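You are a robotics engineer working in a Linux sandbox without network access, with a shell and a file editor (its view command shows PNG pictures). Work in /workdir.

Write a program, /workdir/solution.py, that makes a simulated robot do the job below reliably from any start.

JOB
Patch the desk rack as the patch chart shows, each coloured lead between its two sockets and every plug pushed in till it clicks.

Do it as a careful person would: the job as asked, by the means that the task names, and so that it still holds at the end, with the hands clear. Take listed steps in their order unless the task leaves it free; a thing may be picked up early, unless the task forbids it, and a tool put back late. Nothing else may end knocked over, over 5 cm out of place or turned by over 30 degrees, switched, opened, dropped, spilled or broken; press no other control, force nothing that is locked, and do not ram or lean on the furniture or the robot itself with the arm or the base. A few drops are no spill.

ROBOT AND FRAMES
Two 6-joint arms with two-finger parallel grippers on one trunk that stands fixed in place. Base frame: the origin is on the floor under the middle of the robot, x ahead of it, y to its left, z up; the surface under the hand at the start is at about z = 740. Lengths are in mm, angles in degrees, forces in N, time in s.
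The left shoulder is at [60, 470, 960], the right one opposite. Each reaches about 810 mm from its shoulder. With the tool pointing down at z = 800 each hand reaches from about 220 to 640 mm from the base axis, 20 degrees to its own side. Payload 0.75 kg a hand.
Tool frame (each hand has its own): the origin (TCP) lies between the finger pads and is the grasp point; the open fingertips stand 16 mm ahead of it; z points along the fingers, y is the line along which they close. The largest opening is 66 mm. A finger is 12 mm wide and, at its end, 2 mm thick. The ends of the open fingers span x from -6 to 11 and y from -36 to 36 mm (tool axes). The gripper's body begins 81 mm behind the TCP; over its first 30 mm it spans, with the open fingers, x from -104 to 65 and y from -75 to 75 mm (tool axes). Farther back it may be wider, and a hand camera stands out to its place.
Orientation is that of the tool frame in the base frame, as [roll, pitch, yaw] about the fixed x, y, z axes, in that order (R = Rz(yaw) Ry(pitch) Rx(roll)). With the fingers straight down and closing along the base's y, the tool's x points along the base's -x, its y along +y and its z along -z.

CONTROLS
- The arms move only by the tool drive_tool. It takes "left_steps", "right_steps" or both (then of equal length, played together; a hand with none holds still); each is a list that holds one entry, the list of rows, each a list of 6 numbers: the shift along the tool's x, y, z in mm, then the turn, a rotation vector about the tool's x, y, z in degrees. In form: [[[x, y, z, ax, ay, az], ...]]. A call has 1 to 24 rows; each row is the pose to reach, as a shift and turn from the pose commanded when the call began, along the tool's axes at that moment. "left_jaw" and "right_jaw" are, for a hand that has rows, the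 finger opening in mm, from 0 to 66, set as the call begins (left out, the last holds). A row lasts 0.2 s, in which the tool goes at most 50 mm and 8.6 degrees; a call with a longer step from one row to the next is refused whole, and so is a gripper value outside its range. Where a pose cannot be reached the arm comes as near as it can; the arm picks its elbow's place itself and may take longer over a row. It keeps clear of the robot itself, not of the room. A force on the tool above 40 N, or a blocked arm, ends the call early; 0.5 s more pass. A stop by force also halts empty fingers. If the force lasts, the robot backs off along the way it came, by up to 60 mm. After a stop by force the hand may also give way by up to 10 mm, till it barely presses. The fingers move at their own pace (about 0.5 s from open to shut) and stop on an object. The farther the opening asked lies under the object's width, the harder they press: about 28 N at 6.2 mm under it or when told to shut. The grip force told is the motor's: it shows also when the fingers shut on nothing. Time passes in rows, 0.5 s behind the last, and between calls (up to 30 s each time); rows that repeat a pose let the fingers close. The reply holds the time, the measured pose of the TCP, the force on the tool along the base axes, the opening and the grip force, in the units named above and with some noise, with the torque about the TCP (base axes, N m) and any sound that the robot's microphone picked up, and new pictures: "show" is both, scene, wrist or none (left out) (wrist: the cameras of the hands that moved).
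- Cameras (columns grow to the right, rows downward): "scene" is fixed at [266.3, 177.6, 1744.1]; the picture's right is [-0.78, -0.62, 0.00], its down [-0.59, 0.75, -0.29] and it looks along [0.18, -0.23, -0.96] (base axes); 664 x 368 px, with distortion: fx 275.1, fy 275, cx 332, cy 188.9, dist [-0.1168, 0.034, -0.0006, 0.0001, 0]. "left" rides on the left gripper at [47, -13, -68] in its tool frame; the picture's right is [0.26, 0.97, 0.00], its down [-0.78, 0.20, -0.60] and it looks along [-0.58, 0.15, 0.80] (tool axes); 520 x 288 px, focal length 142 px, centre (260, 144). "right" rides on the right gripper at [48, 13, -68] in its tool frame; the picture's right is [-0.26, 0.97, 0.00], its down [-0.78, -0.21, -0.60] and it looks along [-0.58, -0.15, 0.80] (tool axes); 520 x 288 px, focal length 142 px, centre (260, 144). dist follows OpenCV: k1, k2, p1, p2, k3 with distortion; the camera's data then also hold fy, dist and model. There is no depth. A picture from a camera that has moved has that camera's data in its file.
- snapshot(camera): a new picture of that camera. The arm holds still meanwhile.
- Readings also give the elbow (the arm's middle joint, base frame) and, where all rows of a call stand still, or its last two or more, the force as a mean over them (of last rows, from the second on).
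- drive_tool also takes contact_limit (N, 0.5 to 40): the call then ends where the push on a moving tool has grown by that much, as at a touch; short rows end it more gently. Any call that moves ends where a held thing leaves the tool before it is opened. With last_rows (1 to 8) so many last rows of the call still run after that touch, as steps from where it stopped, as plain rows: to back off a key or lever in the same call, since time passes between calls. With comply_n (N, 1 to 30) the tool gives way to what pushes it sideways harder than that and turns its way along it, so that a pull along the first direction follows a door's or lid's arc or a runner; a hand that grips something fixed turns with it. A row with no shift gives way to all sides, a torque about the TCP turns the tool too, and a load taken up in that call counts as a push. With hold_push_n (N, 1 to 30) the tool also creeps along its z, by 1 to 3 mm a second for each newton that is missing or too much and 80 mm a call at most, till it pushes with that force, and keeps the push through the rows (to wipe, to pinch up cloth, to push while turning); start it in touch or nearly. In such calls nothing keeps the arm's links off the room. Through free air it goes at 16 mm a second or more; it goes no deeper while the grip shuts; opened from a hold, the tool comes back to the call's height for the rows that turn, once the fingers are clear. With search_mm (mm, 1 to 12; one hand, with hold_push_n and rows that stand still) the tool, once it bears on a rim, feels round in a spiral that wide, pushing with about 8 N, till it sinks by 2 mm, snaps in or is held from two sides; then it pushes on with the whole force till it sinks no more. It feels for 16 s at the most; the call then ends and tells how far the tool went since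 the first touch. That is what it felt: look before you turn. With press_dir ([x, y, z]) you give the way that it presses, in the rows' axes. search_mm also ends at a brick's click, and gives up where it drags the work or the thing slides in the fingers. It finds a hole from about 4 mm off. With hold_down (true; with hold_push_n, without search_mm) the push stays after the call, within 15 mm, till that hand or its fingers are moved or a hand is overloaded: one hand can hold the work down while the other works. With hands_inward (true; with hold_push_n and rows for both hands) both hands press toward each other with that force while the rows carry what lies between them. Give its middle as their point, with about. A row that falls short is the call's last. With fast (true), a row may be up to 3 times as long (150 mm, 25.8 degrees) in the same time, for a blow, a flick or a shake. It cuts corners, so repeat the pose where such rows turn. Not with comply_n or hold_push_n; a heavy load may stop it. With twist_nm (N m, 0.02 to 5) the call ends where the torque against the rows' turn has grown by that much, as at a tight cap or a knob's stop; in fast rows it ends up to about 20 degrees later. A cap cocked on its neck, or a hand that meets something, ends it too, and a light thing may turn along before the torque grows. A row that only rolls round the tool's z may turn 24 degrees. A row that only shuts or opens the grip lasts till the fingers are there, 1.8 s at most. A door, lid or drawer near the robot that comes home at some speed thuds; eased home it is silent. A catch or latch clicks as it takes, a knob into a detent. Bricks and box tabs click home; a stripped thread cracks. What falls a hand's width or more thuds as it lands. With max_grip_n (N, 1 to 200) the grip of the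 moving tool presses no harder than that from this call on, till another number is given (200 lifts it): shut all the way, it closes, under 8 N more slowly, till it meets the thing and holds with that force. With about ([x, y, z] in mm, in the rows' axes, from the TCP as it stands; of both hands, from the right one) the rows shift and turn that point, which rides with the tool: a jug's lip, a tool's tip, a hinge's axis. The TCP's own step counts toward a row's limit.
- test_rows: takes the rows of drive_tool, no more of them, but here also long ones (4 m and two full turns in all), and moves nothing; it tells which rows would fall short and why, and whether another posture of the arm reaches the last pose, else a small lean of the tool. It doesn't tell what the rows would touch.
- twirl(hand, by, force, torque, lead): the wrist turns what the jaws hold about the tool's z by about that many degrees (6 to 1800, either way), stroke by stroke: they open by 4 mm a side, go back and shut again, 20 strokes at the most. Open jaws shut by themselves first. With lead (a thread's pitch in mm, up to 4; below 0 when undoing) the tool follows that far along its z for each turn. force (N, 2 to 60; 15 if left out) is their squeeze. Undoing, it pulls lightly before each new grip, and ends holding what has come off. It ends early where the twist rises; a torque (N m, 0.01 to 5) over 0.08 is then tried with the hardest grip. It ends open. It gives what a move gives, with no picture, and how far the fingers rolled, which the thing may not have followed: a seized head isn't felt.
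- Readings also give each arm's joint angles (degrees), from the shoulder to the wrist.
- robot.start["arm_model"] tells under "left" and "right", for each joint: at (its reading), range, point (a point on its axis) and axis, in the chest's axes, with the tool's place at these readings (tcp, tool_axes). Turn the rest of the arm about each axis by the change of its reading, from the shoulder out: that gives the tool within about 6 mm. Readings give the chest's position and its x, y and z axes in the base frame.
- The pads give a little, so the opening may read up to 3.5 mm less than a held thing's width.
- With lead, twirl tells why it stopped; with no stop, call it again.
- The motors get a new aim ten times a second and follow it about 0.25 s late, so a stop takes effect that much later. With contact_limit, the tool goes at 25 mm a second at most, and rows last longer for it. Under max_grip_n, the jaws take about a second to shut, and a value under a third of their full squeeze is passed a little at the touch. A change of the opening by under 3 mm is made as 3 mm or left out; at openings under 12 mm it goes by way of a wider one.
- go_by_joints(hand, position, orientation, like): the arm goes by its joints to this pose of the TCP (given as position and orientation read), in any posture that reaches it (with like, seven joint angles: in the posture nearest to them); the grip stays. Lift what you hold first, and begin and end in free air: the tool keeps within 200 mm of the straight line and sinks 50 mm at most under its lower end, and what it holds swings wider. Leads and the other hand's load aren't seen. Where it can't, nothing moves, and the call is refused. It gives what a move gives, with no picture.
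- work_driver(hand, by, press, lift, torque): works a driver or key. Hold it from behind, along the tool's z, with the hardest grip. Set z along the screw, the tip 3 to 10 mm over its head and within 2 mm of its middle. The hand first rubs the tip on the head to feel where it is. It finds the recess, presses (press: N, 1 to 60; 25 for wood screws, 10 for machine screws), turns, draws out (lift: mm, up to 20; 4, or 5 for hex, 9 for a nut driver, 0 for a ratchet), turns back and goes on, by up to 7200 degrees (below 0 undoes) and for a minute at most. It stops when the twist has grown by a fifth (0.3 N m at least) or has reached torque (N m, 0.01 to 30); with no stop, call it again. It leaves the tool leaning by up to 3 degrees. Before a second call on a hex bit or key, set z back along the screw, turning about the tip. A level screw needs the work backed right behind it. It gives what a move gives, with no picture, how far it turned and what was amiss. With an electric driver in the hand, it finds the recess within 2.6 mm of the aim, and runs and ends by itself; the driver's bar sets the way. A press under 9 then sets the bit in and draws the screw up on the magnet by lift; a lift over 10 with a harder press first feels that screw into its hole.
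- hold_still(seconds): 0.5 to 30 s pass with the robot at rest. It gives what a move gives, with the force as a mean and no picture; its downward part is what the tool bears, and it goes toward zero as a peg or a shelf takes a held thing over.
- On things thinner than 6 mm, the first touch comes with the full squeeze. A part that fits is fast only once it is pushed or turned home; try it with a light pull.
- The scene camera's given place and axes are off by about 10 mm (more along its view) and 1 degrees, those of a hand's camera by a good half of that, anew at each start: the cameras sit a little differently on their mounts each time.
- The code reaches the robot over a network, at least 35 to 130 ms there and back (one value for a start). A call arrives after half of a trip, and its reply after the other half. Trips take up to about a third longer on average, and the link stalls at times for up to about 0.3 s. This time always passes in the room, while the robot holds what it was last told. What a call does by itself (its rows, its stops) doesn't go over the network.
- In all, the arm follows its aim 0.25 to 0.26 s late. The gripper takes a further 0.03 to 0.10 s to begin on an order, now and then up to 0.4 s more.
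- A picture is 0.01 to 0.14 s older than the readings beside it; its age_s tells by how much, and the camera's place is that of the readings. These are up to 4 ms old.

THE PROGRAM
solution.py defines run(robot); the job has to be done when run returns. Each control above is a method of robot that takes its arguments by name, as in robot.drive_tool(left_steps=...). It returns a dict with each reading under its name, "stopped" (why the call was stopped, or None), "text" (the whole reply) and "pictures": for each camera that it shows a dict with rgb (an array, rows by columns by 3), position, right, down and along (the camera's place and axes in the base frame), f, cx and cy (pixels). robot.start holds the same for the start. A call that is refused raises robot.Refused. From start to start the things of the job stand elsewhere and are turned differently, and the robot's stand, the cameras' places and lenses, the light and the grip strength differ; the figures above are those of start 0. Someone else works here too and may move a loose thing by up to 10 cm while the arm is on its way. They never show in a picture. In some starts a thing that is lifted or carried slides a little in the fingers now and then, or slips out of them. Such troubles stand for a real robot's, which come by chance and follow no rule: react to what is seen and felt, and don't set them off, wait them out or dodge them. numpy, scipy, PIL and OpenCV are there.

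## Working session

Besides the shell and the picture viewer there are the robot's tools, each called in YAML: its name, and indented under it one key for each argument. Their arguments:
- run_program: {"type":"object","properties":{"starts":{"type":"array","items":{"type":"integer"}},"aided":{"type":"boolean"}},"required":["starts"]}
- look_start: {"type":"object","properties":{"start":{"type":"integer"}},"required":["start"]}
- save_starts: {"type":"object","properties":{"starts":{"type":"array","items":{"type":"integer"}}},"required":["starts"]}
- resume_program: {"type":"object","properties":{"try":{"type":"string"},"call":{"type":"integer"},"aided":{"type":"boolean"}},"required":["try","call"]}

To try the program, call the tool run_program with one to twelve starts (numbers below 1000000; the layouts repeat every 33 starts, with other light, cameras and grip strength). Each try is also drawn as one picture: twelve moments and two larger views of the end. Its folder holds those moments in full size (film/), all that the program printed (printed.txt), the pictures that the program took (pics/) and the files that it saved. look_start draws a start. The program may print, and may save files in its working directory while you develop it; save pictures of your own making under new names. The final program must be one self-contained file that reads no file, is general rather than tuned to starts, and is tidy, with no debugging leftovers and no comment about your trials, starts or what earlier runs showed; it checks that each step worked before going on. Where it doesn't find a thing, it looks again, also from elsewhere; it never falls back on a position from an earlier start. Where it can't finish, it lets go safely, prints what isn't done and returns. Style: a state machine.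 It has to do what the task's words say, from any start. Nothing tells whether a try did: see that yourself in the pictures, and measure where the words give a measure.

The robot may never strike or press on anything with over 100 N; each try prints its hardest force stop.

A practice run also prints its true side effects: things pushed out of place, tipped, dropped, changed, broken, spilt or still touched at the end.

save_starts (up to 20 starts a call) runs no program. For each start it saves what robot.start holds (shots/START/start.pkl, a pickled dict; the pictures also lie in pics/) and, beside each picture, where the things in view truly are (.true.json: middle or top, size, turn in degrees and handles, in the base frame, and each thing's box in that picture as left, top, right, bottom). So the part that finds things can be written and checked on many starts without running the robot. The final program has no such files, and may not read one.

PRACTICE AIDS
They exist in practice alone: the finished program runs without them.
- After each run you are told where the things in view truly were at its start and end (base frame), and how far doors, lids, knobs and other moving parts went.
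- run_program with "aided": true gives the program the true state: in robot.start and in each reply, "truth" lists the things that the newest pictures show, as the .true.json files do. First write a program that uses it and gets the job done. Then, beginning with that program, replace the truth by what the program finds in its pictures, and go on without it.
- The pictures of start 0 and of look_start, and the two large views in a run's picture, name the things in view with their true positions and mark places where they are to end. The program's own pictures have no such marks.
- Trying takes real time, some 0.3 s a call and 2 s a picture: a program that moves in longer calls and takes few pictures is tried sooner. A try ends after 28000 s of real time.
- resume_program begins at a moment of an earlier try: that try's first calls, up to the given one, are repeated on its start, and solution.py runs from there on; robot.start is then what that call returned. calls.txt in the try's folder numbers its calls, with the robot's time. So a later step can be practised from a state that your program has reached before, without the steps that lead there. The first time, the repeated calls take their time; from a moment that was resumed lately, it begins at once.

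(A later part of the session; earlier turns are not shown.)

```bash
cd /workdir && ls && wc -l src/*.py devlog.py && cat src/a_geometry.py src/b_picture.py src/c_rack.py
```

```text
ba0.py
ba1.py
ba2.py
ba3.py
build.sh
cam0.py
ch0.py
ch1.py
col0.py
dev.py
devlog.py
ek.py
ev.py
ev2.py
exp1.py
exp2.py
exp3.py
exp4.py
exp5.py
f0.py
f1.py
f2.py
f3.py
fe.py
fe2.py
fe3.py
fv.py
gm.py
ih.py
ih2.py
k1.py
k10.py
k2.py
k3.py
k4.py
k5.py
k6.py
k7.py
k8.py
k9.py
lg.py
lib0.py
mont.py
od.py
p1.py
p2.py
p3.py
p4.py
pb1.py
pd.py
pics
r1.py
r2.py
r3.py
r4.py
r5.py
r6.py
r7.py
r8.py
rp.py
runs
shots
sm.py
solution.py
src
start0
t1.py
t2.py
t3.py
tl.py
tmp
v1.py
v2.py
v3.py
v4.py
v5.py
v6.py
v7.py
v8.py
v9.py
xarm.py
z1.py
  102 src/a_geometry.py
  143 src/b_picture.py
  173 src/c_rack.py
   53 src/d_fingers.py
  231 src/e_plug.py
   68 src/f_chart.py
  106 src/g_kinematics.py
   57 src/h_errors.py
  178 src/i_arm.py
  197 src/j_grips.py
  165 src/k_plan.py
  432 src/m_job.py
   72 devlog.py
 1977 total
from collections import Counter, defaultdict, namedtuple
from functools import lru_cache
from itertools import product
from math import exp

import cv2
import numpy as np
from scipy.optimize import least_squares
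from scipy.spatial.transform import Rotation

X, Y, Z = np.eye(3)
HANDS = ("left", "right")


# ---------------------------------------------------------------- geometry

def rot(vector):
    """Matrix of a rotation vector in degrees."""
    return cv2.Rodrigues(np.radians(np.asarray(vector, float)))[0]


def unrot(matrix):
    """Rotation vector in degrees of a matrix."""
    return np.degrees(Rotation.from_matrix(matrix).as_rotvec())


def unit(v):
    return v / (np.linalg.norm(v, axis=-1, keepdims=True) + 1e-12)


def wrap(angle):
    return (angle + 180.0) % 360.0 - 180.0


def heading(yaw):
    return np.array([np.cos(np.radians(yaw)), np.sin(np.radians(yaw)), 0.0])


def yaw_of(pose):
    return np.degrees(np.arctan2(pose.R[1, 0], pose.R[0, 0]))


class Pose:
    """A rigid frame: its origin p and its axes, the columns of R."""

    def __init__(self, p, R=np.eye(3)):
        self.p = np.array(p, float)
        self.R = np.array(R, float)

    def __matmul__(self, other):
        return Pose(self.p + self.R @ other.p, self.R @ other.R)

    def __call__(self, points):
        return np.asarray(points, float) @ self.R.T + self.p

    def inv(self):
        return Pose(-self.R.T @ self.p, self.R.T)

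    def moved(self, step):
        """Shifted by step[:3] and turned about its origin by step[3:]."""
        return Pose(self.p + step[:3], rot(step[3:]) @ self.R)

    def shifted(self, shift):
        return Pose(self.p + shift, self.R)

    def minus(self, other):
        """The step that moves the other pose onto this one."""
        return np.r_[self.p - other.p, unrot(self.R @ other.R.T)]


def robust_fit(residual, start, scale, prior, rounds=6):
    """Gauss-Newton with Cauchy weights and a Gaussian prior round zero (spreads or a covariance).

    Returns the parameters, their covariance and the residuals."""
    x = np.array(start, float)
    pull = np.linalg.inv(prior if np.ndim(prior) == 2 else np.diag(np.square(prior)))
    r = residual(x)
    jacobian = np.stack([(residual(x + 0.01 * e) - r) / 0.01 for e in np.eye(len(x))], 1)
    for k in range(rounds):
        weight = 1.0 / (1.0 + (r / (scale * max(1.0, 4.0 - k))) ** 2)
        normal = jacobian.T @ (jacobian * weight[:, None]) + pull
        x -= np.linalg.solve(normal, jacobian.T @ (weight * r) + pull @ x)
        r = residual(x)
    return x, np.linalg.inv(normal), r


def best_of_swarm(score, spread, rounds=9, size=400):
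    """Cross-entropy search round zero; score takes a batch of parameter rows."""
    rng = np.random.default_rng(0)
    spread = np.asarray(spread, float)
    mean, root = np.zeros(len(spread)), np.diag(spread)
    for k in range(rounds):
        swarm = mean + rng.normal(size=(size * (4 if k == 0 else 1), len(spread))) @ root.T
        swarm[0] = mean
        values = score(swarm)
        elite = swarm[np.argsort(-values)[:size // 10]]
        offsets = elite - mean
        mean = elite.mean(0)
        root = np.linalg.cholesky(0.5 * offsets.T @ offsets / len(elite)
                                  + 0.7 * np.cov(elite.T) + np.diag(0.004 * spread) ** 2)
    return mean, float(score(mean[None])[0])


# ---------------------------------------------------------------- pictures

WOOD = np.array([180.0, 148.0, 115.0])
PAINTS = {
    "wood": [(180, 148, 115), (115, 90, 66), (75, 52, 34)],
    "dark": [(28, 27, 27), (62, 62, 64)],
    "white": [(235, 235, 235), (150, 147, 142)],
    "cream": [(228, 216, 172), (150, 135, 100)],
    "red": [(205, 55, 48), (110, 26, 22)],
    "yellow": [(240, 205, 45), (170, 135, 20)],
    "blue": [(50, 90, 210), (68, 90, 138), (36, 46, 76)],
    "green": [(50, 150, 60), (78, 148, 98), (42, 80, 48)],
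}
PAINT = {name: k for k, name in enumerate(PAINTS)}
LEAD_COLOURS = ("red", "yellow", "blue", "white", "green")


def colour_features(rgb):
    rgb = np.asarray(rgb, np.float32)
    total = rgb.sum(-1) + 45.0
    r, g, b = (rgb[..., k] for k in range(3))
    return np.stack([(r - g) / total * 38.0, (b - g) / total * 30.0, np.log(total) * 3.0], -1)


class Picture:
    """A camera picture. The camera's frame (right, down, along) is pose as the robot gives it, and camera
    as it truly is in the desk frame."""

    def __init__(self, data):
        self.rgb = np.asarray(data["rgb"], np.float32)
        axes = np.stack([data["right"], data["down"], data["along"]], 1)
        self.pose = Pose(data["position"], Rotation.from_matrix(axes).as_matrix())
        self.focal = np.array([data["f"], data.get("fy", data["f"])])
        self.centre = np.array([data["cx"], data["cy"]]) - 0.5
        self.dist = data.get("dist")
        self.size = np.array(self.rgb.shape[1::-1])
        self.blocked = np.zeros(self.rgb.shape[:2], np.uint8)
        self.rgb = self._balanced()
        self.camera = self._paints = None

    def _balanced(self):
        """The picture with the desk's wood brought to its standard colour."""
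        pixels = self.rgb[::3, ::3].reshape(-1, 3) + 1.0
        ratio = np.log(pixels[:, ::2] / pixels[:, 1:2])
        lit = pixels[:, 1] > 70
        middle = np.log(WOOD[::2] / WOOD[1])
        for reach in (0.13, 0.08, 0.06):
            wood = lit & (np.abs(ratio - middle).max(1) < reach)
            if wood.mean() < 0.02:
                return self.rgb
            middle = np.median(ratio[wood], 0)
        green = np.percentile(pixels[wood, 1], 60)
        return self.rgb * (WOOD / (green * np.exp([middle[0], 0.0, middle[1]]))).astype(np.float32)

    @property
    def paints(self):
        """For each paint, a map of how surely a pixel has it."""
        if self._paints is None:
            features = colour_features(cv2.GaussianBlur(self.rgb, (0, 0), 0.6))
            cost = np.stack([np.min([((features - colour_features(c)) ** 2).sum(-1) for c in shades], 0)
                             for shades in PAINTS.values()])
            odds = np.exp(cost.min(0) - cost)
            self._paints = (odds / odds.sum(0)).astype(np.float32)
        return self._paints

    def pixel(self, local):
        """Pixels of points given in the camera's frame."""
        depth = local[..., 2:]
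        xy = local[..., :2] / np.maximum(depth, 1.0)
        if self.dist is not None:
            k1, k2, p1, p2, k3 = self.dist
            x, y = np.clip(xy[..., 0], -3, 3), np.clip(xy[..., 1], -3, 3)
            r = x * x + y * y
            grow = 1 + r * (k1 + r * (k2 + r * k3))
            xy = np.stack([x * grow + 2 * p1 * x * y + p2 * (r + 2 * x * x),
                           y * grow + p1 * (r + 2 * y * y) + 2 * p2 * x * y], -1)
        return np.where(depth > 1.0, xy * self.focal + self.centre, -1e4)

    def project(self, camera, points):
        return self.pixel((points - camera.p) @ camera.R)

    def free(self, uv, margin=2.0):
        """Whether pixels lie in the picture and aren't hidden by the hand."""
        inside = ((uv >= margin) & (uv <= self.size - 1 - margin)).all(-1)
        col, row = np.moveaxis(np.clip(np.rint(uv), 0, self.size - 1).astype(int), -1, 0)
        return inside & (self.blocked[row, col] == 0)

    def block_fingers(self, mount):
        """Mark what the fingers hide: what is dark grey below the line through their tips."""
        a, b = self.project(mount, np.array([[10.0, -30, 17], [10, 30, 17]]))
        rows, cols = np.indices(self.blocked.shape)
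        smooth = cv2.blur(self.rgb, (3, 3))
        grey = (smooth.max(-1) < 125) & (np.ptp(smooth, axis=-1) < 22)
        grey &= rows - a[1] > (cols - a[0]) * (b[1] - a[1]) / (b[0] - a[0])
        _, parts = cv2.connectedComponents(cv2.morphologyEx(grey.astype(np.uint8), cv2.MORPH_OPEN, np.ones((5, 5))))
        fingers = np.isin(parts, parts[-40:]) & (parts > 0)
        self.blocked = cv2.dilate(fingers.astype(np.uint8), np.ones((5, 5)))

    def paint_at(self, paint, uv):
        col, row = np.moveaxis(np.clip(np.rint(uv), 0, self.size - 1).astype(int), -1, 0)
        return self.paints[paint, row, col]


def sample(image, uv):
    """Bilinear samples of an image at an array of pixels."""
    flat = np.asarray(uv, np.float32).reshape(-1, 2)
    count = len(flat)
    flat = np.concatenate([flat, np.zeros((-count % 1024, 2), np.float32)]).reshape(-1, 1024, 2)
    values = cv2.remap(image, flat, None, cv2.INTER_LINEAR, borderMode=cv2.BORDER_REPLICATE)
    return values.reshape(-1, *image.shape[2:])[:count].reshape(*uv.shape[:-1], *image.shape[2:])


def find_edges(picture, uv, normal, reach, ridge, group, breadth=1.0, known=None):
    """Search along each normal for a step in colour or, where ridge is set, a dark line.

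    Steps of one group share their change of colour, unless it is known. Returns the offsets in pixels and their strengths."""
    pace = 0.5
    offsets = np.arange(-reach - 2.0, reach + 2.01, pace)
    along = normal[:, ::-1] * [1, -1]
    grid = uv[:, None] + offsets[:, None] * normal[:, None]
    breadth = np.broadcast_to(breadth, len(uv))[:, None, None]
    profile = sum(sample(picture.rgb, grid + k * breadth * along[:, None]) for k in (-1, 0, 1)) / 3
    slope = 0.5 * (profile[:, 5:-3] - profile[:, 3:-5] + profile[:, 6:-2] - profile[:, 2:-6])
    change = profile[:, -4:].mean(1) - profile[:, :4].mean(1)
    for g in np.unique(group):
        change[group == g] = np.median(change[group == g], 0)
    if known is not None:
        change = np.where(known.any(1, keepdims=True), known, change)
    grey = profile.mean(-1)
    hollow = 0.5 * (grey[:, 1:-7] + grey[:, 7:-1]) - 0.25 * (grey[:, 3:-5] + 2 * grey[:, 4:-4] + grey[:, 5:-3])
    response = np.where(ridge[:, None], 1.5 * hollow, np.einsum("nkc,nc->nk", slope, unit(change)))
    peak = np.clip(response.argmax(1), 1, response.shape[1] - 2)
    before, best, after = (response[np.arange(len(uv)), peak + k] for k in (-1, 0, 1))
    is_peak = (best >= before) & (best >= after) & (best > 0)
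    fraction = np.clip(0.5 * (after - before) / np.maximum(2 * best - before - after, 1e-6), -0.5, 0.5)
    return offsets[peak + 4] + fraction * pace, np.where(is_peak, best, 0.0)


def edge_spread(strength):
    """Standard error in pixels of an edge of this strength."""
    return np.hypot(0.25, 4.0 / np.maximum(strength, 1.0))



# ---------------------------------------------------------------- the rack
# Desk frame: origin on the desk under the middle of the rack's face, x into the rack, y to the left.

RACK_TOP, RACK_DEPTH, DESK_FRONT = 69.6, 58.9, -300.0
SEAMS = np.array([391.2, 278.7, 142.15, -142.15, -278.7, -391.2])
MODULES = (("red", 335.3, 10), ("white", 210.3, 13), ("blue", 0.0, 31), ("green", -210.3, 13), ("cream", -335.3, 10))
SOCKETS = np.array([(-3.15, y, 33.85) for y in (360.2, 310.4, 244.45, 176.15, 100, 50, 0,
                                                -50, -100, -176.15, -244.45, -310.4, -360.2)])

# Kinds of marks. Two probes lie across a mark, inside and outside it (mm); its inside may be known to be dark;
# it is used from a least scale on (pixels per mm), with a worth in the search and a weight in the fit.
OUTLINE, SILL, SEAM, VENT, VENT_END, SCREW, LAMP, RIM, NUT = range(9)
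INSIDE, OUTSIDE, DARK, LEAST, WORTH, WEIGHT = np.array([
    (-1.5, 1.5, 0, 0.1, 1.0, 0.75),
    (-1.5, 1.5, 1, 0.1, 1.0, 0.6),
    (-2.5, 2.5, 0, 0.2, 2.0, 0.5),
    (0.0, 3.0, 1, 0.55, 0.0, 1.0),
    (-1.5, 1.5, 1, 0.5, 0.0, 0.65),
    (0.0, 3.5, 1, 0.4, 2.0, 0.9),
    (0.0, 3.5, 0, 0.4, 1.0, 0.0),
    (-1.8, 1.7, 1, 0.45, 6.0, 0.9),
    (-2.3, 2.7, 0, 0.2, 3.0, 0.0)]).T


def rack_marks():
    """Points on the rack's marks: place, direction along and across the edge, kind, and the mark they belong to."""
    rows = []

    def add(points, along, across, kind):
        mark = rows[-1][-1] + 1 if rows else 0
        rows.extend([*point, *a, *b, kind, mark] for point, a, b in zip(*np.broadcast_arrays(points, along, across)))

    def add_ring(centre, radius, count, kind):
        outward = np.array([rot(360 / count * k * X) @ Y for k in range(count)])
        add(centre + radius * outward, np.cross(X, outward), outward, kind)

    for (_, centre, slots), left, right in zip(MODULES, SEAMS, SEAMS[1:]):
        for ys in np.linspace(left - 8, right + 8, slots // 4 * 5).reshape(-1, 5):
            add([(-0.65, y, RACK_TOP) for y in ys], Y, X, OUTLINE)
            add([(RACK_DEPTH, y, RACK_TOP) for y in ys], Y, X, OUTLINE)
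            add([(0, y, 6) for y in ys], Y, X + Z, OUTLINE)
            add([(-2.1, y, 0) for y in ys], Y, -X - Z, SILL)
        vents = centre + (np.arange(slots) - (slots - 1) / 2) * 8.01
        add([(x, y, RACK_TOP) for y in vents for x in (18, 30, 42)], X, Y, VENT)
        add([(11.9, y, RACK_TOP) for y in vents], Y, -X, VENT_END)
        add([(47.9, y, RACK_TOP) for y in vents], Y, X, VENT_END)
        for y in (left - 6.9, right + 6.9):
            for z in (11.4, 63.9):
                add_ring((-0.5, y, z), 0, 4, SCREW)
        for y in (-12, -4, 4, 12):
            add_ring((-0.7, centre + y, 13.8), 0, 4, LAMP)
    for y in SEAMS[1:-1]:
        for half in (0, 30):
            add([(x + half, y, RACK_TOP) for x in np.linspace(5, 25, 4)], X, Y, SEAM)
            add([(0, y, z + half) for z in np.linspace(13, 33, 4)], Z, Y, SEAM)
    for socket in SOCKETS:
        add_ring(socket, 3.43, 12, RIM)
        add_ring(socket * [0.5, 1, 1], 7.5, 8, NUT)
    rows = np.array(rows)
    return rows[:, :3], rows[:, 3:6], rows[:, 6:9], rows[:, 9].astype(int), rows[:, 10].astype(int)


RACK_MARKS = rack_marks()


def search_rack(picture, desk_z):
    """Where in the base frame the rack's colours show best in a picture of the whole desk."""
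    rows = []
    for (paint, _, _), left, right in zip(MODULES, SEAMS, SEAMS[1:]):
        for y in np.arange(right + 6, left - 5, 16):
            rows += [(x, y, RACK_TOP, PAINT[paint]) for x in (5, 55)]
            rows += [(-15, y, 0, PAINT["wood"]), (RACK_DEPTH + 10, y, RACK_TOP, PAINT["wood"])]
    rows = np.array(rows)
    origins = np.array([(x, y, desk_z) for x in np.arange(380, 720, 6.0) for y in np.arange(-280, 280, 6.0)])
    uv = picture.project(picture.pose, origins[:, None] + rows[:, :3])
    return origins[np.argmax((picture.paint_at(rows[:, 3].astype(int), uv) * picture.free(uv, 0)).sum(1))]


def mark_pixels(picture, camera):
    """For each point of the marks: its pixel, its normal, its scale across the edge, and whether it can be made out."""
    points, along, across, kind, _ = RACK_MARKS
    uv = picture.project(camera, points)
    tangent = picture.project(camera, points + along) - uv
    sideways = picture.project(camera, points + across) - uv
    normal = np.where((kind == VENT_END)[:, None], unit(sideways), unit(tangent)[:, ::-1] * [1, -1])
    scale = (normal * sideways).sum(1)
    clear = (np.abs(scale) > LEAST[kind]) & ((kind != VENT_END) | (np.linalg.norm(tangent, axis=1) > 0.8))
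    clear &= (points[:, 0] < 1) | (camera.p[2] > RACK_TOP + 10)
    return uv, normal * np.sign(scale)[:, None], np.abs(scale), clear


def lock_on_rack(picture, prior, cover, reach=22):
    """The step from a prior camera pose at which most marks show where they should, their worth and its share."""
    points, _, _, kind, mark = RACK_MARKS
    uv, normal, scale, clear = mark_pixels(picture, prior)
    index = np.flatnonzero(clear & (WORTH[kind] > 0) & (np.abs(uv - picture.centre) < picture.size / 2 + 10).all(1))
    index = index[np.bincount(mark[index], minlength=mark[-1] + 1)[mark[index]] > 1]
    if len(index) < 20:
        return np.zeros(6), 0.0, 0.0
    image = np.log(cv2.GaussianBlur(picture.rgb, (0, 0), 0.7) + 15.0)
    image[picture.blocked > 0] = np.nan
    border = reach + 30
    image = np.pad(image, ((border, border), (border, border), (0, 0)), constant_values=np.nan)
    windows = np.lib.stride_tricks.sliding_window_view(image, (2 * reach + 1,) * 2, axis=(0, 1))

    def probe(offset):
        pixels = np.sign(offset[kind]) * np.clip(np.abs(offset[kind]) * scale, 2.4 * np.abs(offset / (OUTSIDE - INSIDE))[kind], 12)
        col, row = np.rint(uv + pixels[:, None] * normal + 30)[index].astype(int).T
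        return windows[row, col]

    change = np.nan_to_num(probe(OUTSIDE) - probe(INSIDE))
    _, first, count = np.unique(mark[index], return_index=True, return_counts=True)
    kinds = kind[index[first]]
    change = np.add.reduceat(change, first) / np.bincount(mark)[mark[index[first]], None, None, None] ** 0.5
    change /= count[:, None, None, None] ** 0.5
    table = np.where(DARK[kinds, None, None] > 0, change.mean(1), np.sqrt((change ** 2).mean(1)))
    table = np.tanh(table / 0.5)
    table = ((table - table.mean((1, 2), keepdims=True)) * WORTH[kinds, None, None]).astype(np.float32)

    middles = np.add.reduceat(points[index], first) / count[:, None]
    at = picture.project(prior, middles)
    slope = np.stack([(picture.project(prior.moved(0.01 * e), middles) - at) * 100 for e in np.eye(6)], 0)
    pull, flat = np.linalg.inv(cover), slope.reshape(6, -1)

    def score(steps, tables):
        cell = np.clip(np.rint(steps @ flat).astype(np.int32) + reach + 1, 0, 2 * reach + 2)
        return tables[np.arange(len(tables)), cell[..., 1::2], cell[..., 0::2]].sum(-1)

    rng = np.random.default_rng(0)
    steps = rng.normal(size=(8000, 1, 6)) @ np.linalg.cholesky(2 * cover).T
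    for slack, keep in ((2, 60), (2, 40), (1, 30), (1, 20), (1, 12), (0, 8), (0, 4), (0, 1)):
        tables = np.array([cv2.dilate(t, np.ones((2 * slack + 1,) * 2)) for t in table])
        tables = np.pad(tables, ((0, 0), (1, 1), (1, 1)))
        values = score(steps, tables) - 0.15 * ((steps @ pull) * steps).sum(-1)
        order = np.argsort(-values.max(1))[:keep]
        best = steps[order, values.argmax(1)[order]]
        root = np.linalg.cholesky(np.linalg.inv(2 * pull + flat @ flat.T / len(middles) / (0.5 + 0.5 * slack) ** 2))
        steps = best[:, None] + (rng.normal(size=(keep, 60, 6)) * np.linspace(0, 1.2, 60)[:, None]) @ root.T
    seen = WORTH[kinds] @ picture.free(picture.project(prior.moved(best[0]), middles), 0)
    value = float(score(best[0], tables))
    return best[0], value, value / (seen + 1)


def measure_rack(picture, camera, reach):
    """Edge points of the rack found near where the camera pose expects them, with their standard errors."""
    kind, mark = RACK_MARKS[3:]
    uv, normal, _, clear = mark_pixels(picture, camera)
    index = np.flatnonzero(clear & (WEIGHT[kind] > 0) & picture.free(uv, reach + 2))
    if len(index) < 10:
        return index[:0], uv[:0], normal[:0], uv[:0, 0]
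    uv, normal, kind = uv[index], normal[index], kind[index]
    offset, strength = find_edges(picture, uv, normal, reach, INSIDE[kind] == 0, mark[index],
                                  np.where(np.isin(kind, (VENT_END, SCREW, RIM)), 0.3, 1.0),
                                  np.outer(DARK[kind], np.ones(3)))
    good = strength > 5
    return index[good], (uv + offset[:, None] * normal)[good], normal[good], (edge_spread(strength) / WEIGHT[kind])[good]


def track_rack(picture, prior, cover):
    """The camera's pose that best fits both the rack and the prior, its covariance, and how much agrees."""
    step, value, share = lock_on_rack(picture, prior, 2 * cover + np.diag([1.5, 1.5, 1.5, 0.4, 0.4, 0.4]) ** 2)
    after = cover
    for reach in (2, 1.5, 1.5):
        index, found, normal, error = measure_rack(picture, prior.moved(step), reach)
        if len(index) < 15:
            return prior, cover, 0.0, 0.0
        points = RACK_MARKS[0][index]
        step, after, _ = robust_fit(
            lambda s: ((picture.project(prior.moved(s), points) - found) * normal).sum(1) / (2 * error),
            step, 0.75, cover)
    return prior.moved(step), after, value, share
```

```bash
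cd /workdir && cat src/d_fingers.py src/e_plug.py src/f_chart.py
```

```text
# ---------------------------------------------------------------- the fingers, as the hand's camera sees them

def finger_edges(width):
    """Points on the outline of the two fingertips in the tool frame, with the outline's direction there."""
    points, along, group = [], [], []
    for side in (-1, 1):
        y = side * width / 2
        for k, (corner, way, stops) in enumerate((
                ((8.5, y, 16), (-1, 0, 0), np.linspace(2, 8, 8)),
                ((-1.2, y, 16), (-0.349, side * 0.093, -1), np.linspace(3, 36, 16)),
                ((8.5, y + side * 1.86, 16), (0.214, side * 0.406, -1), np.linspace(2, 20, 16)))):
            points += [np.array(corner) + t * np.array(way) for t in stops]
            along += [unit(np.array(way, float))] * len(stops)
            group += [3 * (side > 0) + k] * len(stops)
    return np.array(points), np.array(along), np.array(group)


def finger_outline(picture, mount, width):
    """Pixels of the fingertips' outline, the normals that point off the fingers, and the edge each is on."""
    points, along, group = finger_edges(width)
    uv = picture.project(mount, points)
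    normal = unit(picture.project(mount, points + along) - uv)[:, ::-1] * [1, -1]
    return uv, normal * np.array([1, 1, -1, -1, -1, 1])[group, None], group


def swarm_pixels(picture, camera, steps, points):
    """Pixels of the points for each of a batch of small moves of the camera."""
    turns = Rotation.from_rotvec(np.radians(steps[:, 3:])).as_matrix() @ camera.R
    return picture.pixel((points - (camera.p + steps[:, :3])[:, None]) @ turns)


def fit_mount(picture, mount, width):
    """The camera's true pose in the tool frame from a picture of the open fingers, and the share that fits."""
    points = finger_edges(width)[0]
    light = np.log(cv2.GaussianBlur(picture.rgb, (0, 0), 1.0).max(-1) + 10.0)
    light = np.clip(light, np.log(70.0), np.log(130.0))
    spread = np.array([6, 6, 6, 0.6, 0.6, 0.6])
    normal = finger_outline(picture, mount, width)[1]

    def score(steps):
        uv = swarm_pixels(picture, mount, steps, points)
        return sum(sample(light, uv + k * normal) - sample(light, uv - k * normal) for k in (1.5, 4)).mean(1)

    step = best_of_swarm(score, spread, 12)[0]
    for reach in (3, 2, 1.5):
        uv, normal, group = finger_outline(picture, mount.moved(step), width)
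        offset, strength = find_edges(picture, uv, normal, reach, group < 0, group, 0.5)
        found, error = uv + offset[:, None] * normal, edge_spread(strength)
        step, _, residual = robust_fit(
            lambda s: ((picture.project(mount.moved(s), points) - found) * normal).sum(1) / error, step, 1.5, spread)
    return mount.moved(step), float(np.mean(np.abs(residual * error) < 0.7))


# ---------------------------------------------------------------- plugs
# A plug's frame: origin at its tip, x the way it points. Its parts are given by their distance behind the tip.

PLUG_LENGTH, PLUG_HEIGHT, HOME_DEPTH, CABLE_LENGTH = 82.0, 6.8, 25.0, 350.0
FLANK, RING, SHOULDER, BAND, HEEL = range(5)
BODY, BY_BAND, ON_BAND, BESIDE, NOSE = range(5)
Sighting = namedtuple("Sighting", "plug agreeing likeness")


def plug_edges():
    """Edge points of a plug: distance behind the tip, radius, angle from the side facing the camera, kind, group."""
    rows = []

    def add(behind, radius, angle, kind):
        group = rows[-1][-1] + 1 if rows else 0
        rows.extend([*row, kind, group] for row in zip(*np.broadcast_arrays(behind, radius, angle)))

    for angle in (-90, 90):
        for behind in (np.linspace(28, 38, 7), np.linspace(40, 50, 6), np.linspace(65, 73, 5)):
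            add(behind, np.interp(behind, [28, 57, 73], [6.2, 6.52, 6.18]), angle, FLANK)
    for behind in (8.2, 12.93):
        add(behind, 3.17, np.linspace(-40, 40, 5), RING)
    add(25.26, 5.8, np.linspace(-50, 50, 9), SHOULDER)
    for behind in (52.16, 62.1):
        add(behind, 6.52, np.linspace(-55, 55, 11), BAND)
    for side in (-1, 1):
        add(80.6, 4.2, side * np.linspace(42, 58, 3), HEEL)
    rows = np.array(rows)
    return rows[:, 0], rows[:, 1], np.radians(rows[:, 2]), rows[:, 3].astype(int), rows[:, 4].astype(int)


PLUG_EDGES = plug_edges()


def plug_points(tip, axis, eye, behind, radius, angle):
    """Points on the surface of plugs (tips and axes may be batches), as seen from an eye."""
    tip, axis = tip[..., None, :], axis[..., None, :]
    toward = eye - tip
    toward = toward - axis * (toward * axis).sum(-1, keepdims=True)
    distance = np.linalg.norm(toward, axis=-1)
    toward = unit(toward)
    limit = np.arccos(np.minimum(radius / distance, 0.9))
    angle = np.clip(angle, -limit, limit)[..., None]
    across = np.cross(axis, toward)
    return tip - behind[:, None] * axis + radius[:, None] * (np.cos(angle) * toward + np.sin(angle) * across)


def plug_pixels(picture, plug, behind, radius, angle):
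    return picture.project(picture.camera, plug_points(plug.p, plug.R[:, 0], picture.camera.p, behind, radius, angle))


def telling_colour(colour):
    """The direction in colour that tells a plug from the desk, lit or in shadow."""
    if colour == "white":
        return np.array([0.1, 0.5, 0.85])
    paint = np.array(PAINTS[colour][0], float)
    return paint - unit(WOOD) * (paint @ unit(WOOD))


def measure_plug_edges(picture, plug, colour, reach):
    """Edge points of a plug near where its pose expects them: index, pixel, normal, standard error and contrast."""
    behind, radius, angle, kind, group = PLUG_EDGES
    uv = plug_pixels(picture, plug, behind, radius, angle)
    side = kind == FLANK
    tangent = plug_pixels(picture, plug, behind + side, radius, angle + 0.05 * ~side) - uv
    inner = plug_pixels(picture, plug, behind + np.where(kind == HEEL, -1, ~side), radius, angle * ~side) - uv
    scale = np.linalg.norm(plug_pixels(picture, plug, behind + 1, radius, angle) - uv, axis=1)
    eye = -plug.inv()(picture.camera.p)[0]
    use = picture.free(uv, reach + 2) & (scale > np.array([0.3, 0.9, 0.3, 0.35, 0.9])[kind])
    index = np.flatnonzero(use & ((kind != SHOULDER) | (eye > 15)) & ((kind != HEEL) | (eye < 90)))
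    if len(index) < 8:
        return index[:0], uv[:0], uv[:0], scale[:0], scale[:0]
    uv, normal, kind = uv[index], unit(tangent[index])[:, ::-1] * [1, -1], kind[index]
    inward = np.sign((inner[index] * normal).sum(1))
    known = np.outer(inward * np.isin(kind, (FLANK, SHOULDER, HEEL)), telling_colour(colour))
    offset, strength = find_edges(picture, uv, normal, reach, kind == RING, group[index], 0.6, known)
    found = uv + offset[:, None] * normal
    error = edge_spread(strength) * np.array([1.7, 1.0, 1.3, 0.8, 1.3])[kind]
    before, after = (sample(picture.rgb, found + k * normal).mean(1) + 10 for k in (-2.5, 2.5))
    contrast = (before - after) / (before + after) * (kind != RING)
    return [part[strength > 5] for part in (index, found, normal, error, contrast)]


def plug_moved(plug, step):
    """The plug moved in its own axes about the middle of its barrel."""
    middle = Pose([-45.0, 0, 0])
    return plug @ middle.moved(step[:6]) @ middle.inv()


def fit_plug_edges(picture, prior, colour, spread, step):
    """Refine a plug's step from a prior pose on its edges. Returns its pose and how many edge points agree.

    A seventh parameter tells how far the bright side of an edge spreads into the dark one."""
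    step, agreeing = np.r_[step, 0.0], 0
    for reach in (4, 2.5, 1.5):
        index, found, normal, error, contrast = measure_plug_edges(picture, plug_moved(prior, step), colour, reach)
        if len(index) < 12:
            return plug_moved(prior, step), 0
        parts = [part[index] for part in PLUG_EDGES[:3]]

        def misfit(s):
            off = ((plug_pixels(picture, plug_moved(prior, s), *parts) - found) * normal).sum(1)
            return (off + (0.1 + s[6]) * contrast) / error

        step, _, residual = robust_fit(misfit, step, 1.5, np.r_[spread, 0.12])
        agreeing = int((np.abs(residual * error) < 0.7).sum())
    return plug_moved(prior, step), agreeing


def plug_patches():
    """Points on and round a plug: distance behind the tip, radius, angle, weight of its paint there, and part."""
    rows = []
    for behind in (27, 31, 36, 41, 46, 50, 65, 69, 73, 78):
        part = BY_BAND if 45 < behind < 70 else BODY
        rows += [(behind, 6.3 - 1.5 * (behind > 75), angle, 1.0, part) for angle in (-45, 0, 45)]
        rows += [(behind, radius, angle, -0.45, BESIDE) for radius in (8.5, 11.5) for angle in (-90, 90)]
    rows += [(behind, 6.7, angle, -0.4, ON_BAND) for behind in (55.5, 57.5, 59.5) for angle in (-35, 0, 35)]
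    rows += [(behind, 6.0, angle, -0.5, BESIDE) for behind in (10, 16, 22, 86) for angle in (-90, 90)]
    rows += [(behind, 2.0, angle, -0.3, NOSE) for behind in (6, 11, 16, 21) for angle in (-90, 90)]
    rows += [(behind, 2.0, 0, 0.7, BODY) for behind in (85, 89, 93)]
    rows = np.array(rows)
    return rows[:, 0], rows[:, 1], np.radians(rows[:, 2]), rows[:, 3], rows[:, 4]


PLUG_PATCHES = plug_patches()


def plug_likeness(picture, colour, tips, axes):
    """How much the picture shows a plug of this colour at each of a batch of poses; 1 is a perfect match."""
    behind, radius, angle, weight, part = PLUG_PATCHES
    uv = picture.project(picture.camera, plug_points(tips, axes, picture.camera.p, behind, radius, angle))
    seen = picture.free(uv, 0)
    paint = sample(picture.paints[PAINT[colour]], uv)
    light = sample(picture.rgb, uv) @ unit(np.array(PAINTS[colour][0], np.float32))

    def mean(values, which):
        return (values * seen)[:, part == which].sum(1) / np.maximum(seen[:, part == which].sum(1), 1)

    full = np.maximum(weight, 0)
    shape = (paint * weight * seen).sum(1) / np.maximum(seen @ full, 0.6 * full.sum())
    band = np.clip(1 - mean(light, ON_BAND) / (mean(light, BY_BAND) + 1), 0, 1)
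    band = np.where(seen[:, part == ON_BAND].sum(1) > 2, 0.25 + 0.75 * np.tanh(band / 0.4), 0.75)
    return shape * band * (1 - (0.25 if colour == "white" else 0.5) * mean(paint, NOSE))


def match_plug(picture, prior, colour, spread):
    """The step from a prior pose at which the picture looks most like a plug, and the likeness there."""
    def score(steps):
        axes = Rotation.from_rotvec(np.radians(steps[:, 3:])).apply(X)
        tips = prior(steps[:, :3] + 45 * (axes - X))
        return plug_likeness(picture, colour, tips, axes @ prior.R.T) - 0.003 * ((steps / spread) ** 2).sum(1)

    return best_of_swarm(score, spread, 7, 150)


def recognise_plug(picture, prior, colour, spread):
    """A sighting of a plug that is expected near a prior pose."""
    spread = np.array(spread, float)
    step, likeness = match_plug(picture, prior, colour, spread)
    fits = [fit_plug_edges(picture, prior, colour, spread, start) for start in (step, np.zeros(6))]
    return Sighting(*fits[fits[1][1] > fits[0][1]], likeness)


def level(plug):
    """The plug as it would lie flat on the desk."""
    return Pose([*plug.p[:2], PLUG_HEIGHT], rot(yaw_of(plug) * Z))


def resting(plug):
    """The plug lying flat, unless it is clearly propped up by something."""
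    pitch = np.degrees(np.arcsin(plug.R[2, 0]))
    if plug(-50 * X)[2] < PLUG_HEIGHT + 3 and abs(pitch) < 7:
        return level(plug)
    return Pose(plug.p, rot(yaw_of(plug) * Z) @ rot(-pitch * Y))


def in_socket(socket, depth, roll=0.0):
    """A plug on a socket's axis, its tip that far in."""
    return Pose(SOCKETS[socket] + depth * X, rot(roll * X))


def mask_plug(picture, plug, blocked):
    """Block the pixels of a plug's barrel, or free a strip along its middle that was taken for the fingers."""
    stops, radius = ((26, 55, 80), 7.0) if blocked else ((0, 45, 95), 5.6)
    behind, angle = np.array(list(product(stops, np.radians([-90, 90])))).T
    outline = plug_pixels(picture, plug, behind, np.full(6, radius), angle)
    if np.abs(outline).max() < 2000:
        cv2.fillConvexPoly(picture.blocked, cv2.convexHull(np.rint(outline).astype(np.int32)), int(blocked))


def find_plugs(picture, colour, least=0.25):
    """The plugs of one colour that lie on the desk in a picture: likeness and pose, the best first."""
    grid = np.stack(np.meshgrid(np.arange(-380, -8, 2.5), np.arange(-620, 620, 2.5), [PLUG_HEIGHT]), -1)[:, :, 0]
    uv = picture.project(picture.camera, grid)
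    paint = sample(picture.paints[PAINT[colour]], uv) * picture.free(uv, 0)
    body = cv2.blur(paint.astype(np.float32), (4, 4)) - cv2.blur(paint.astype(np.float32), (17, 17))
    peaks = np.flatnonzero((body > 0.25) & (body > cv2.dilate(body, np.ones((3, 3))) - 0.12))
    spots = grid.reshape(-1, 3)[peaks[np.argsort(-body.ravel()[peaks])[:250]]]
    if not len(spots):
        return []
    yaws = np.arange(0, 360, 10.0)
    spot, yaw, behind = (a.ravel() for a in np.meshgrid(np.arange(len(spots)), np.arange(len(yaws)), [34, 42, 70]))
    axes = np.array([heading(a) for a in yaws])[yaw]
    tips = spots[spot] + behind[:, None] * axes
    values = np.concatenate([plug_likeness(picture, colour, tips[k:k + 4000], axes[k:k + 4000])
                             for k in range(0, len(tips), 4000)])
    found, bands = [], tips - 52 * axes
    while len(found) < 4 and values.max() > 0.7 * least:
        best = values.argmax()
        prior = Pose(tips[best], rot(yaws[yaw[best]] * Z))
        step, value = match_plug(picture, prior, colour, np.array([3, 2, 0.5, 0.1, 0.5, 5]))
        found.append((value, plug_moved(prior, step)))
        local = found[-1][1].inv()(bands) + 52 * X
        values[(np.abs(local[:, 0]) < 32) & (np.abs(local[:, 1]) < 10)] = 0
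    return sorted((entry for entry in found if entry[0] > least), key=lambda entry: -entry[0])


def locate_plug(picture, prior, colour):
    """The pose of a plug that a close picture shows about at a prior pose, be it propped up, or None."""
    seen = recognise_plug(picture, prior, colour, [6, 5, 2, 0.1, 3, 6])
    if seen.agreeing < 60:
        eye = picture.camera.p
        for _, plug in find_plugs(picture, colour):
            middle = plug(-50 * X)
            for height in (PLUG_HEIGHT, 18, 30, 42) if np.linalg.norm(middle - prior(-50 * X)) < 45 else ():
                raised = plug.shifted((eye - middle) * (height - middle[2]) / (eye - middle)[2])
                other = recognise_plug(picture, raised, colour, [4, 3, 5, 0.1, 10, 5])
                seen = other if other.agreeing > seen.agreeing + 8 else seen
    return seen.plug if seen.likeness > 0.5 and seen.agreeing > 32 else None


# ---------------------------------------------------------------- the patch chart
# It stands behind the rack and draws the rack's front on a smaller scale, each socket as a dot in its lead's colour.

CHART_MIDDLE, CHART_SCALE = np.array([157.0, 0.0, 271.0]), 0.729


def chart_edges():
    """Points on the outlines of the chart's red, blue and green boxes: place, outward direction, paint and side."""
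    rows = []
    for (paint, _, _), left, right in zip(MODULES[:4], CHART_SCALE * SEAMS, CHART_SCALE * SEAMS[1:]):
        if paint != "white":
            corners = np.array([(0, left, 73.3), (0, right, 73.3), (0, right, -21.5), (0, left, -21.5)]) + CHART_MIDDLE
            for a, b, outward in zip(corners, np.roll(corners, -1, 0), (Z, -Y, -Z, Y)):
                rows += [[*point, *outward, PAINT[paint], len(rows)] for point in np.linspace(a, b, 14)[1:-1]]
    rows = np.array(rows)
    return rows[:, :3], rows[:, 3:6], rows[:, 6].astype(int), rows[:, 7].astype(int)


def find_chart(picture):
    """The camera's pose with respect to the chart, and the share of the boxes' outlines that fits it."""
    points, outward, paint, side = chart_edges()

    def score(steps):
        total = 0.0
        for margin in (-9, -3, 3, 9):
            uv = picture.project(picture.camera, points + margin * outward - steps[:, None])
            total -= np.sign(margin) * (picture.paint_at(paint, uv) * picture.free(uv, 0)).mean(1)
        return total

    step = np.r_[best_of_swarm(score, [20, 35, 30], 8, 300)[0], 0, 0, 0]
    for reach in (4, 2.5, 1.5):
        camera = picture.camera.moved(step)
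        uv = picture.project(camera, points)
        normal = unit(picture.project(camera, points + np.cross(X, outward)) - uv)[:, ::-1] * [1, -1]
        seen = picture.free(uv, reach + 2)
        if seen.sum() < 40:
            return camera, 0.0
        offset, strength = find_edges(picture, uv[seen], normal[seen], reach, side[seen] < 0, side[seen])
        found, error = uv[seen] + offset[:, None] * normal[seen], edge_spread(strength)
        step, _, residual = robust_fit(
            lambda s: ((picture.project(picture.camera.moved(s), points[seen]) - found) * normal[seen]).sum(1) / error,
            step, 1.5, [30, 50, 50, 2, 2, 2])
    return picture.camera.moved(step), float(np.mean((np.abs(residual * error) < 1) & (strength > 5)))


def read_dots(picture):
    """For each of the chart's dots that a picture shows well, the odds of each lead colour and, last, of none."""
    camera, share = find_chart(picture)
    dots = CHART_MIDDLE + CHART_SCALE * SOCKETS * Y
    paper = np.median(sample(picture.rgb, picture.project(camera, dots + 79 * Z)), 0)
    uv = picture.project(camera, dots[:, None] + np.array(list(product([0], (-2, 0, 2), (-2, 0, 2)))))
    seen = picture.free(uv, 2).all(1) & (np.linalg.norm(dots - camera.p, axis=1) < 360) & (share > 0.55)
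    features = colour_features(sample(picture.rgb, uv).mean(1) / paper * 235)
    shades = np.array([PAINTS[name][0] for name in LEAD_COLOURS + ("dark",)])
    shades = colour_features([shades + paler * (235 - shades) for paler in (0, 0.1, 0.2, 0.3)])
    cost = ((features[:, None, None] - shades) ** 2).sum(-1).min(1)
    odds = np.exp(cost.min(1, keepdims=True) - cost)
    return odds / odds.sum(1, keepdims=True) * seen[:, None]


def chart_from(odds):
    """The colour that belongs in each socket; None unless every dot is clear and every lead has two ends."""
    best, second = np.sort(odds, 1)[:, :-3:-1].T
    chart = {socket: LEAD_COLOURS[k] for socket, k in enumerate(odds.argmax(1)) if k < len(LEAD_COLOURS)}
    clear = np.all(best > second + 0.4) and set(Counter(chart.values()).values()) == {2}
    return chart if clear else None
```

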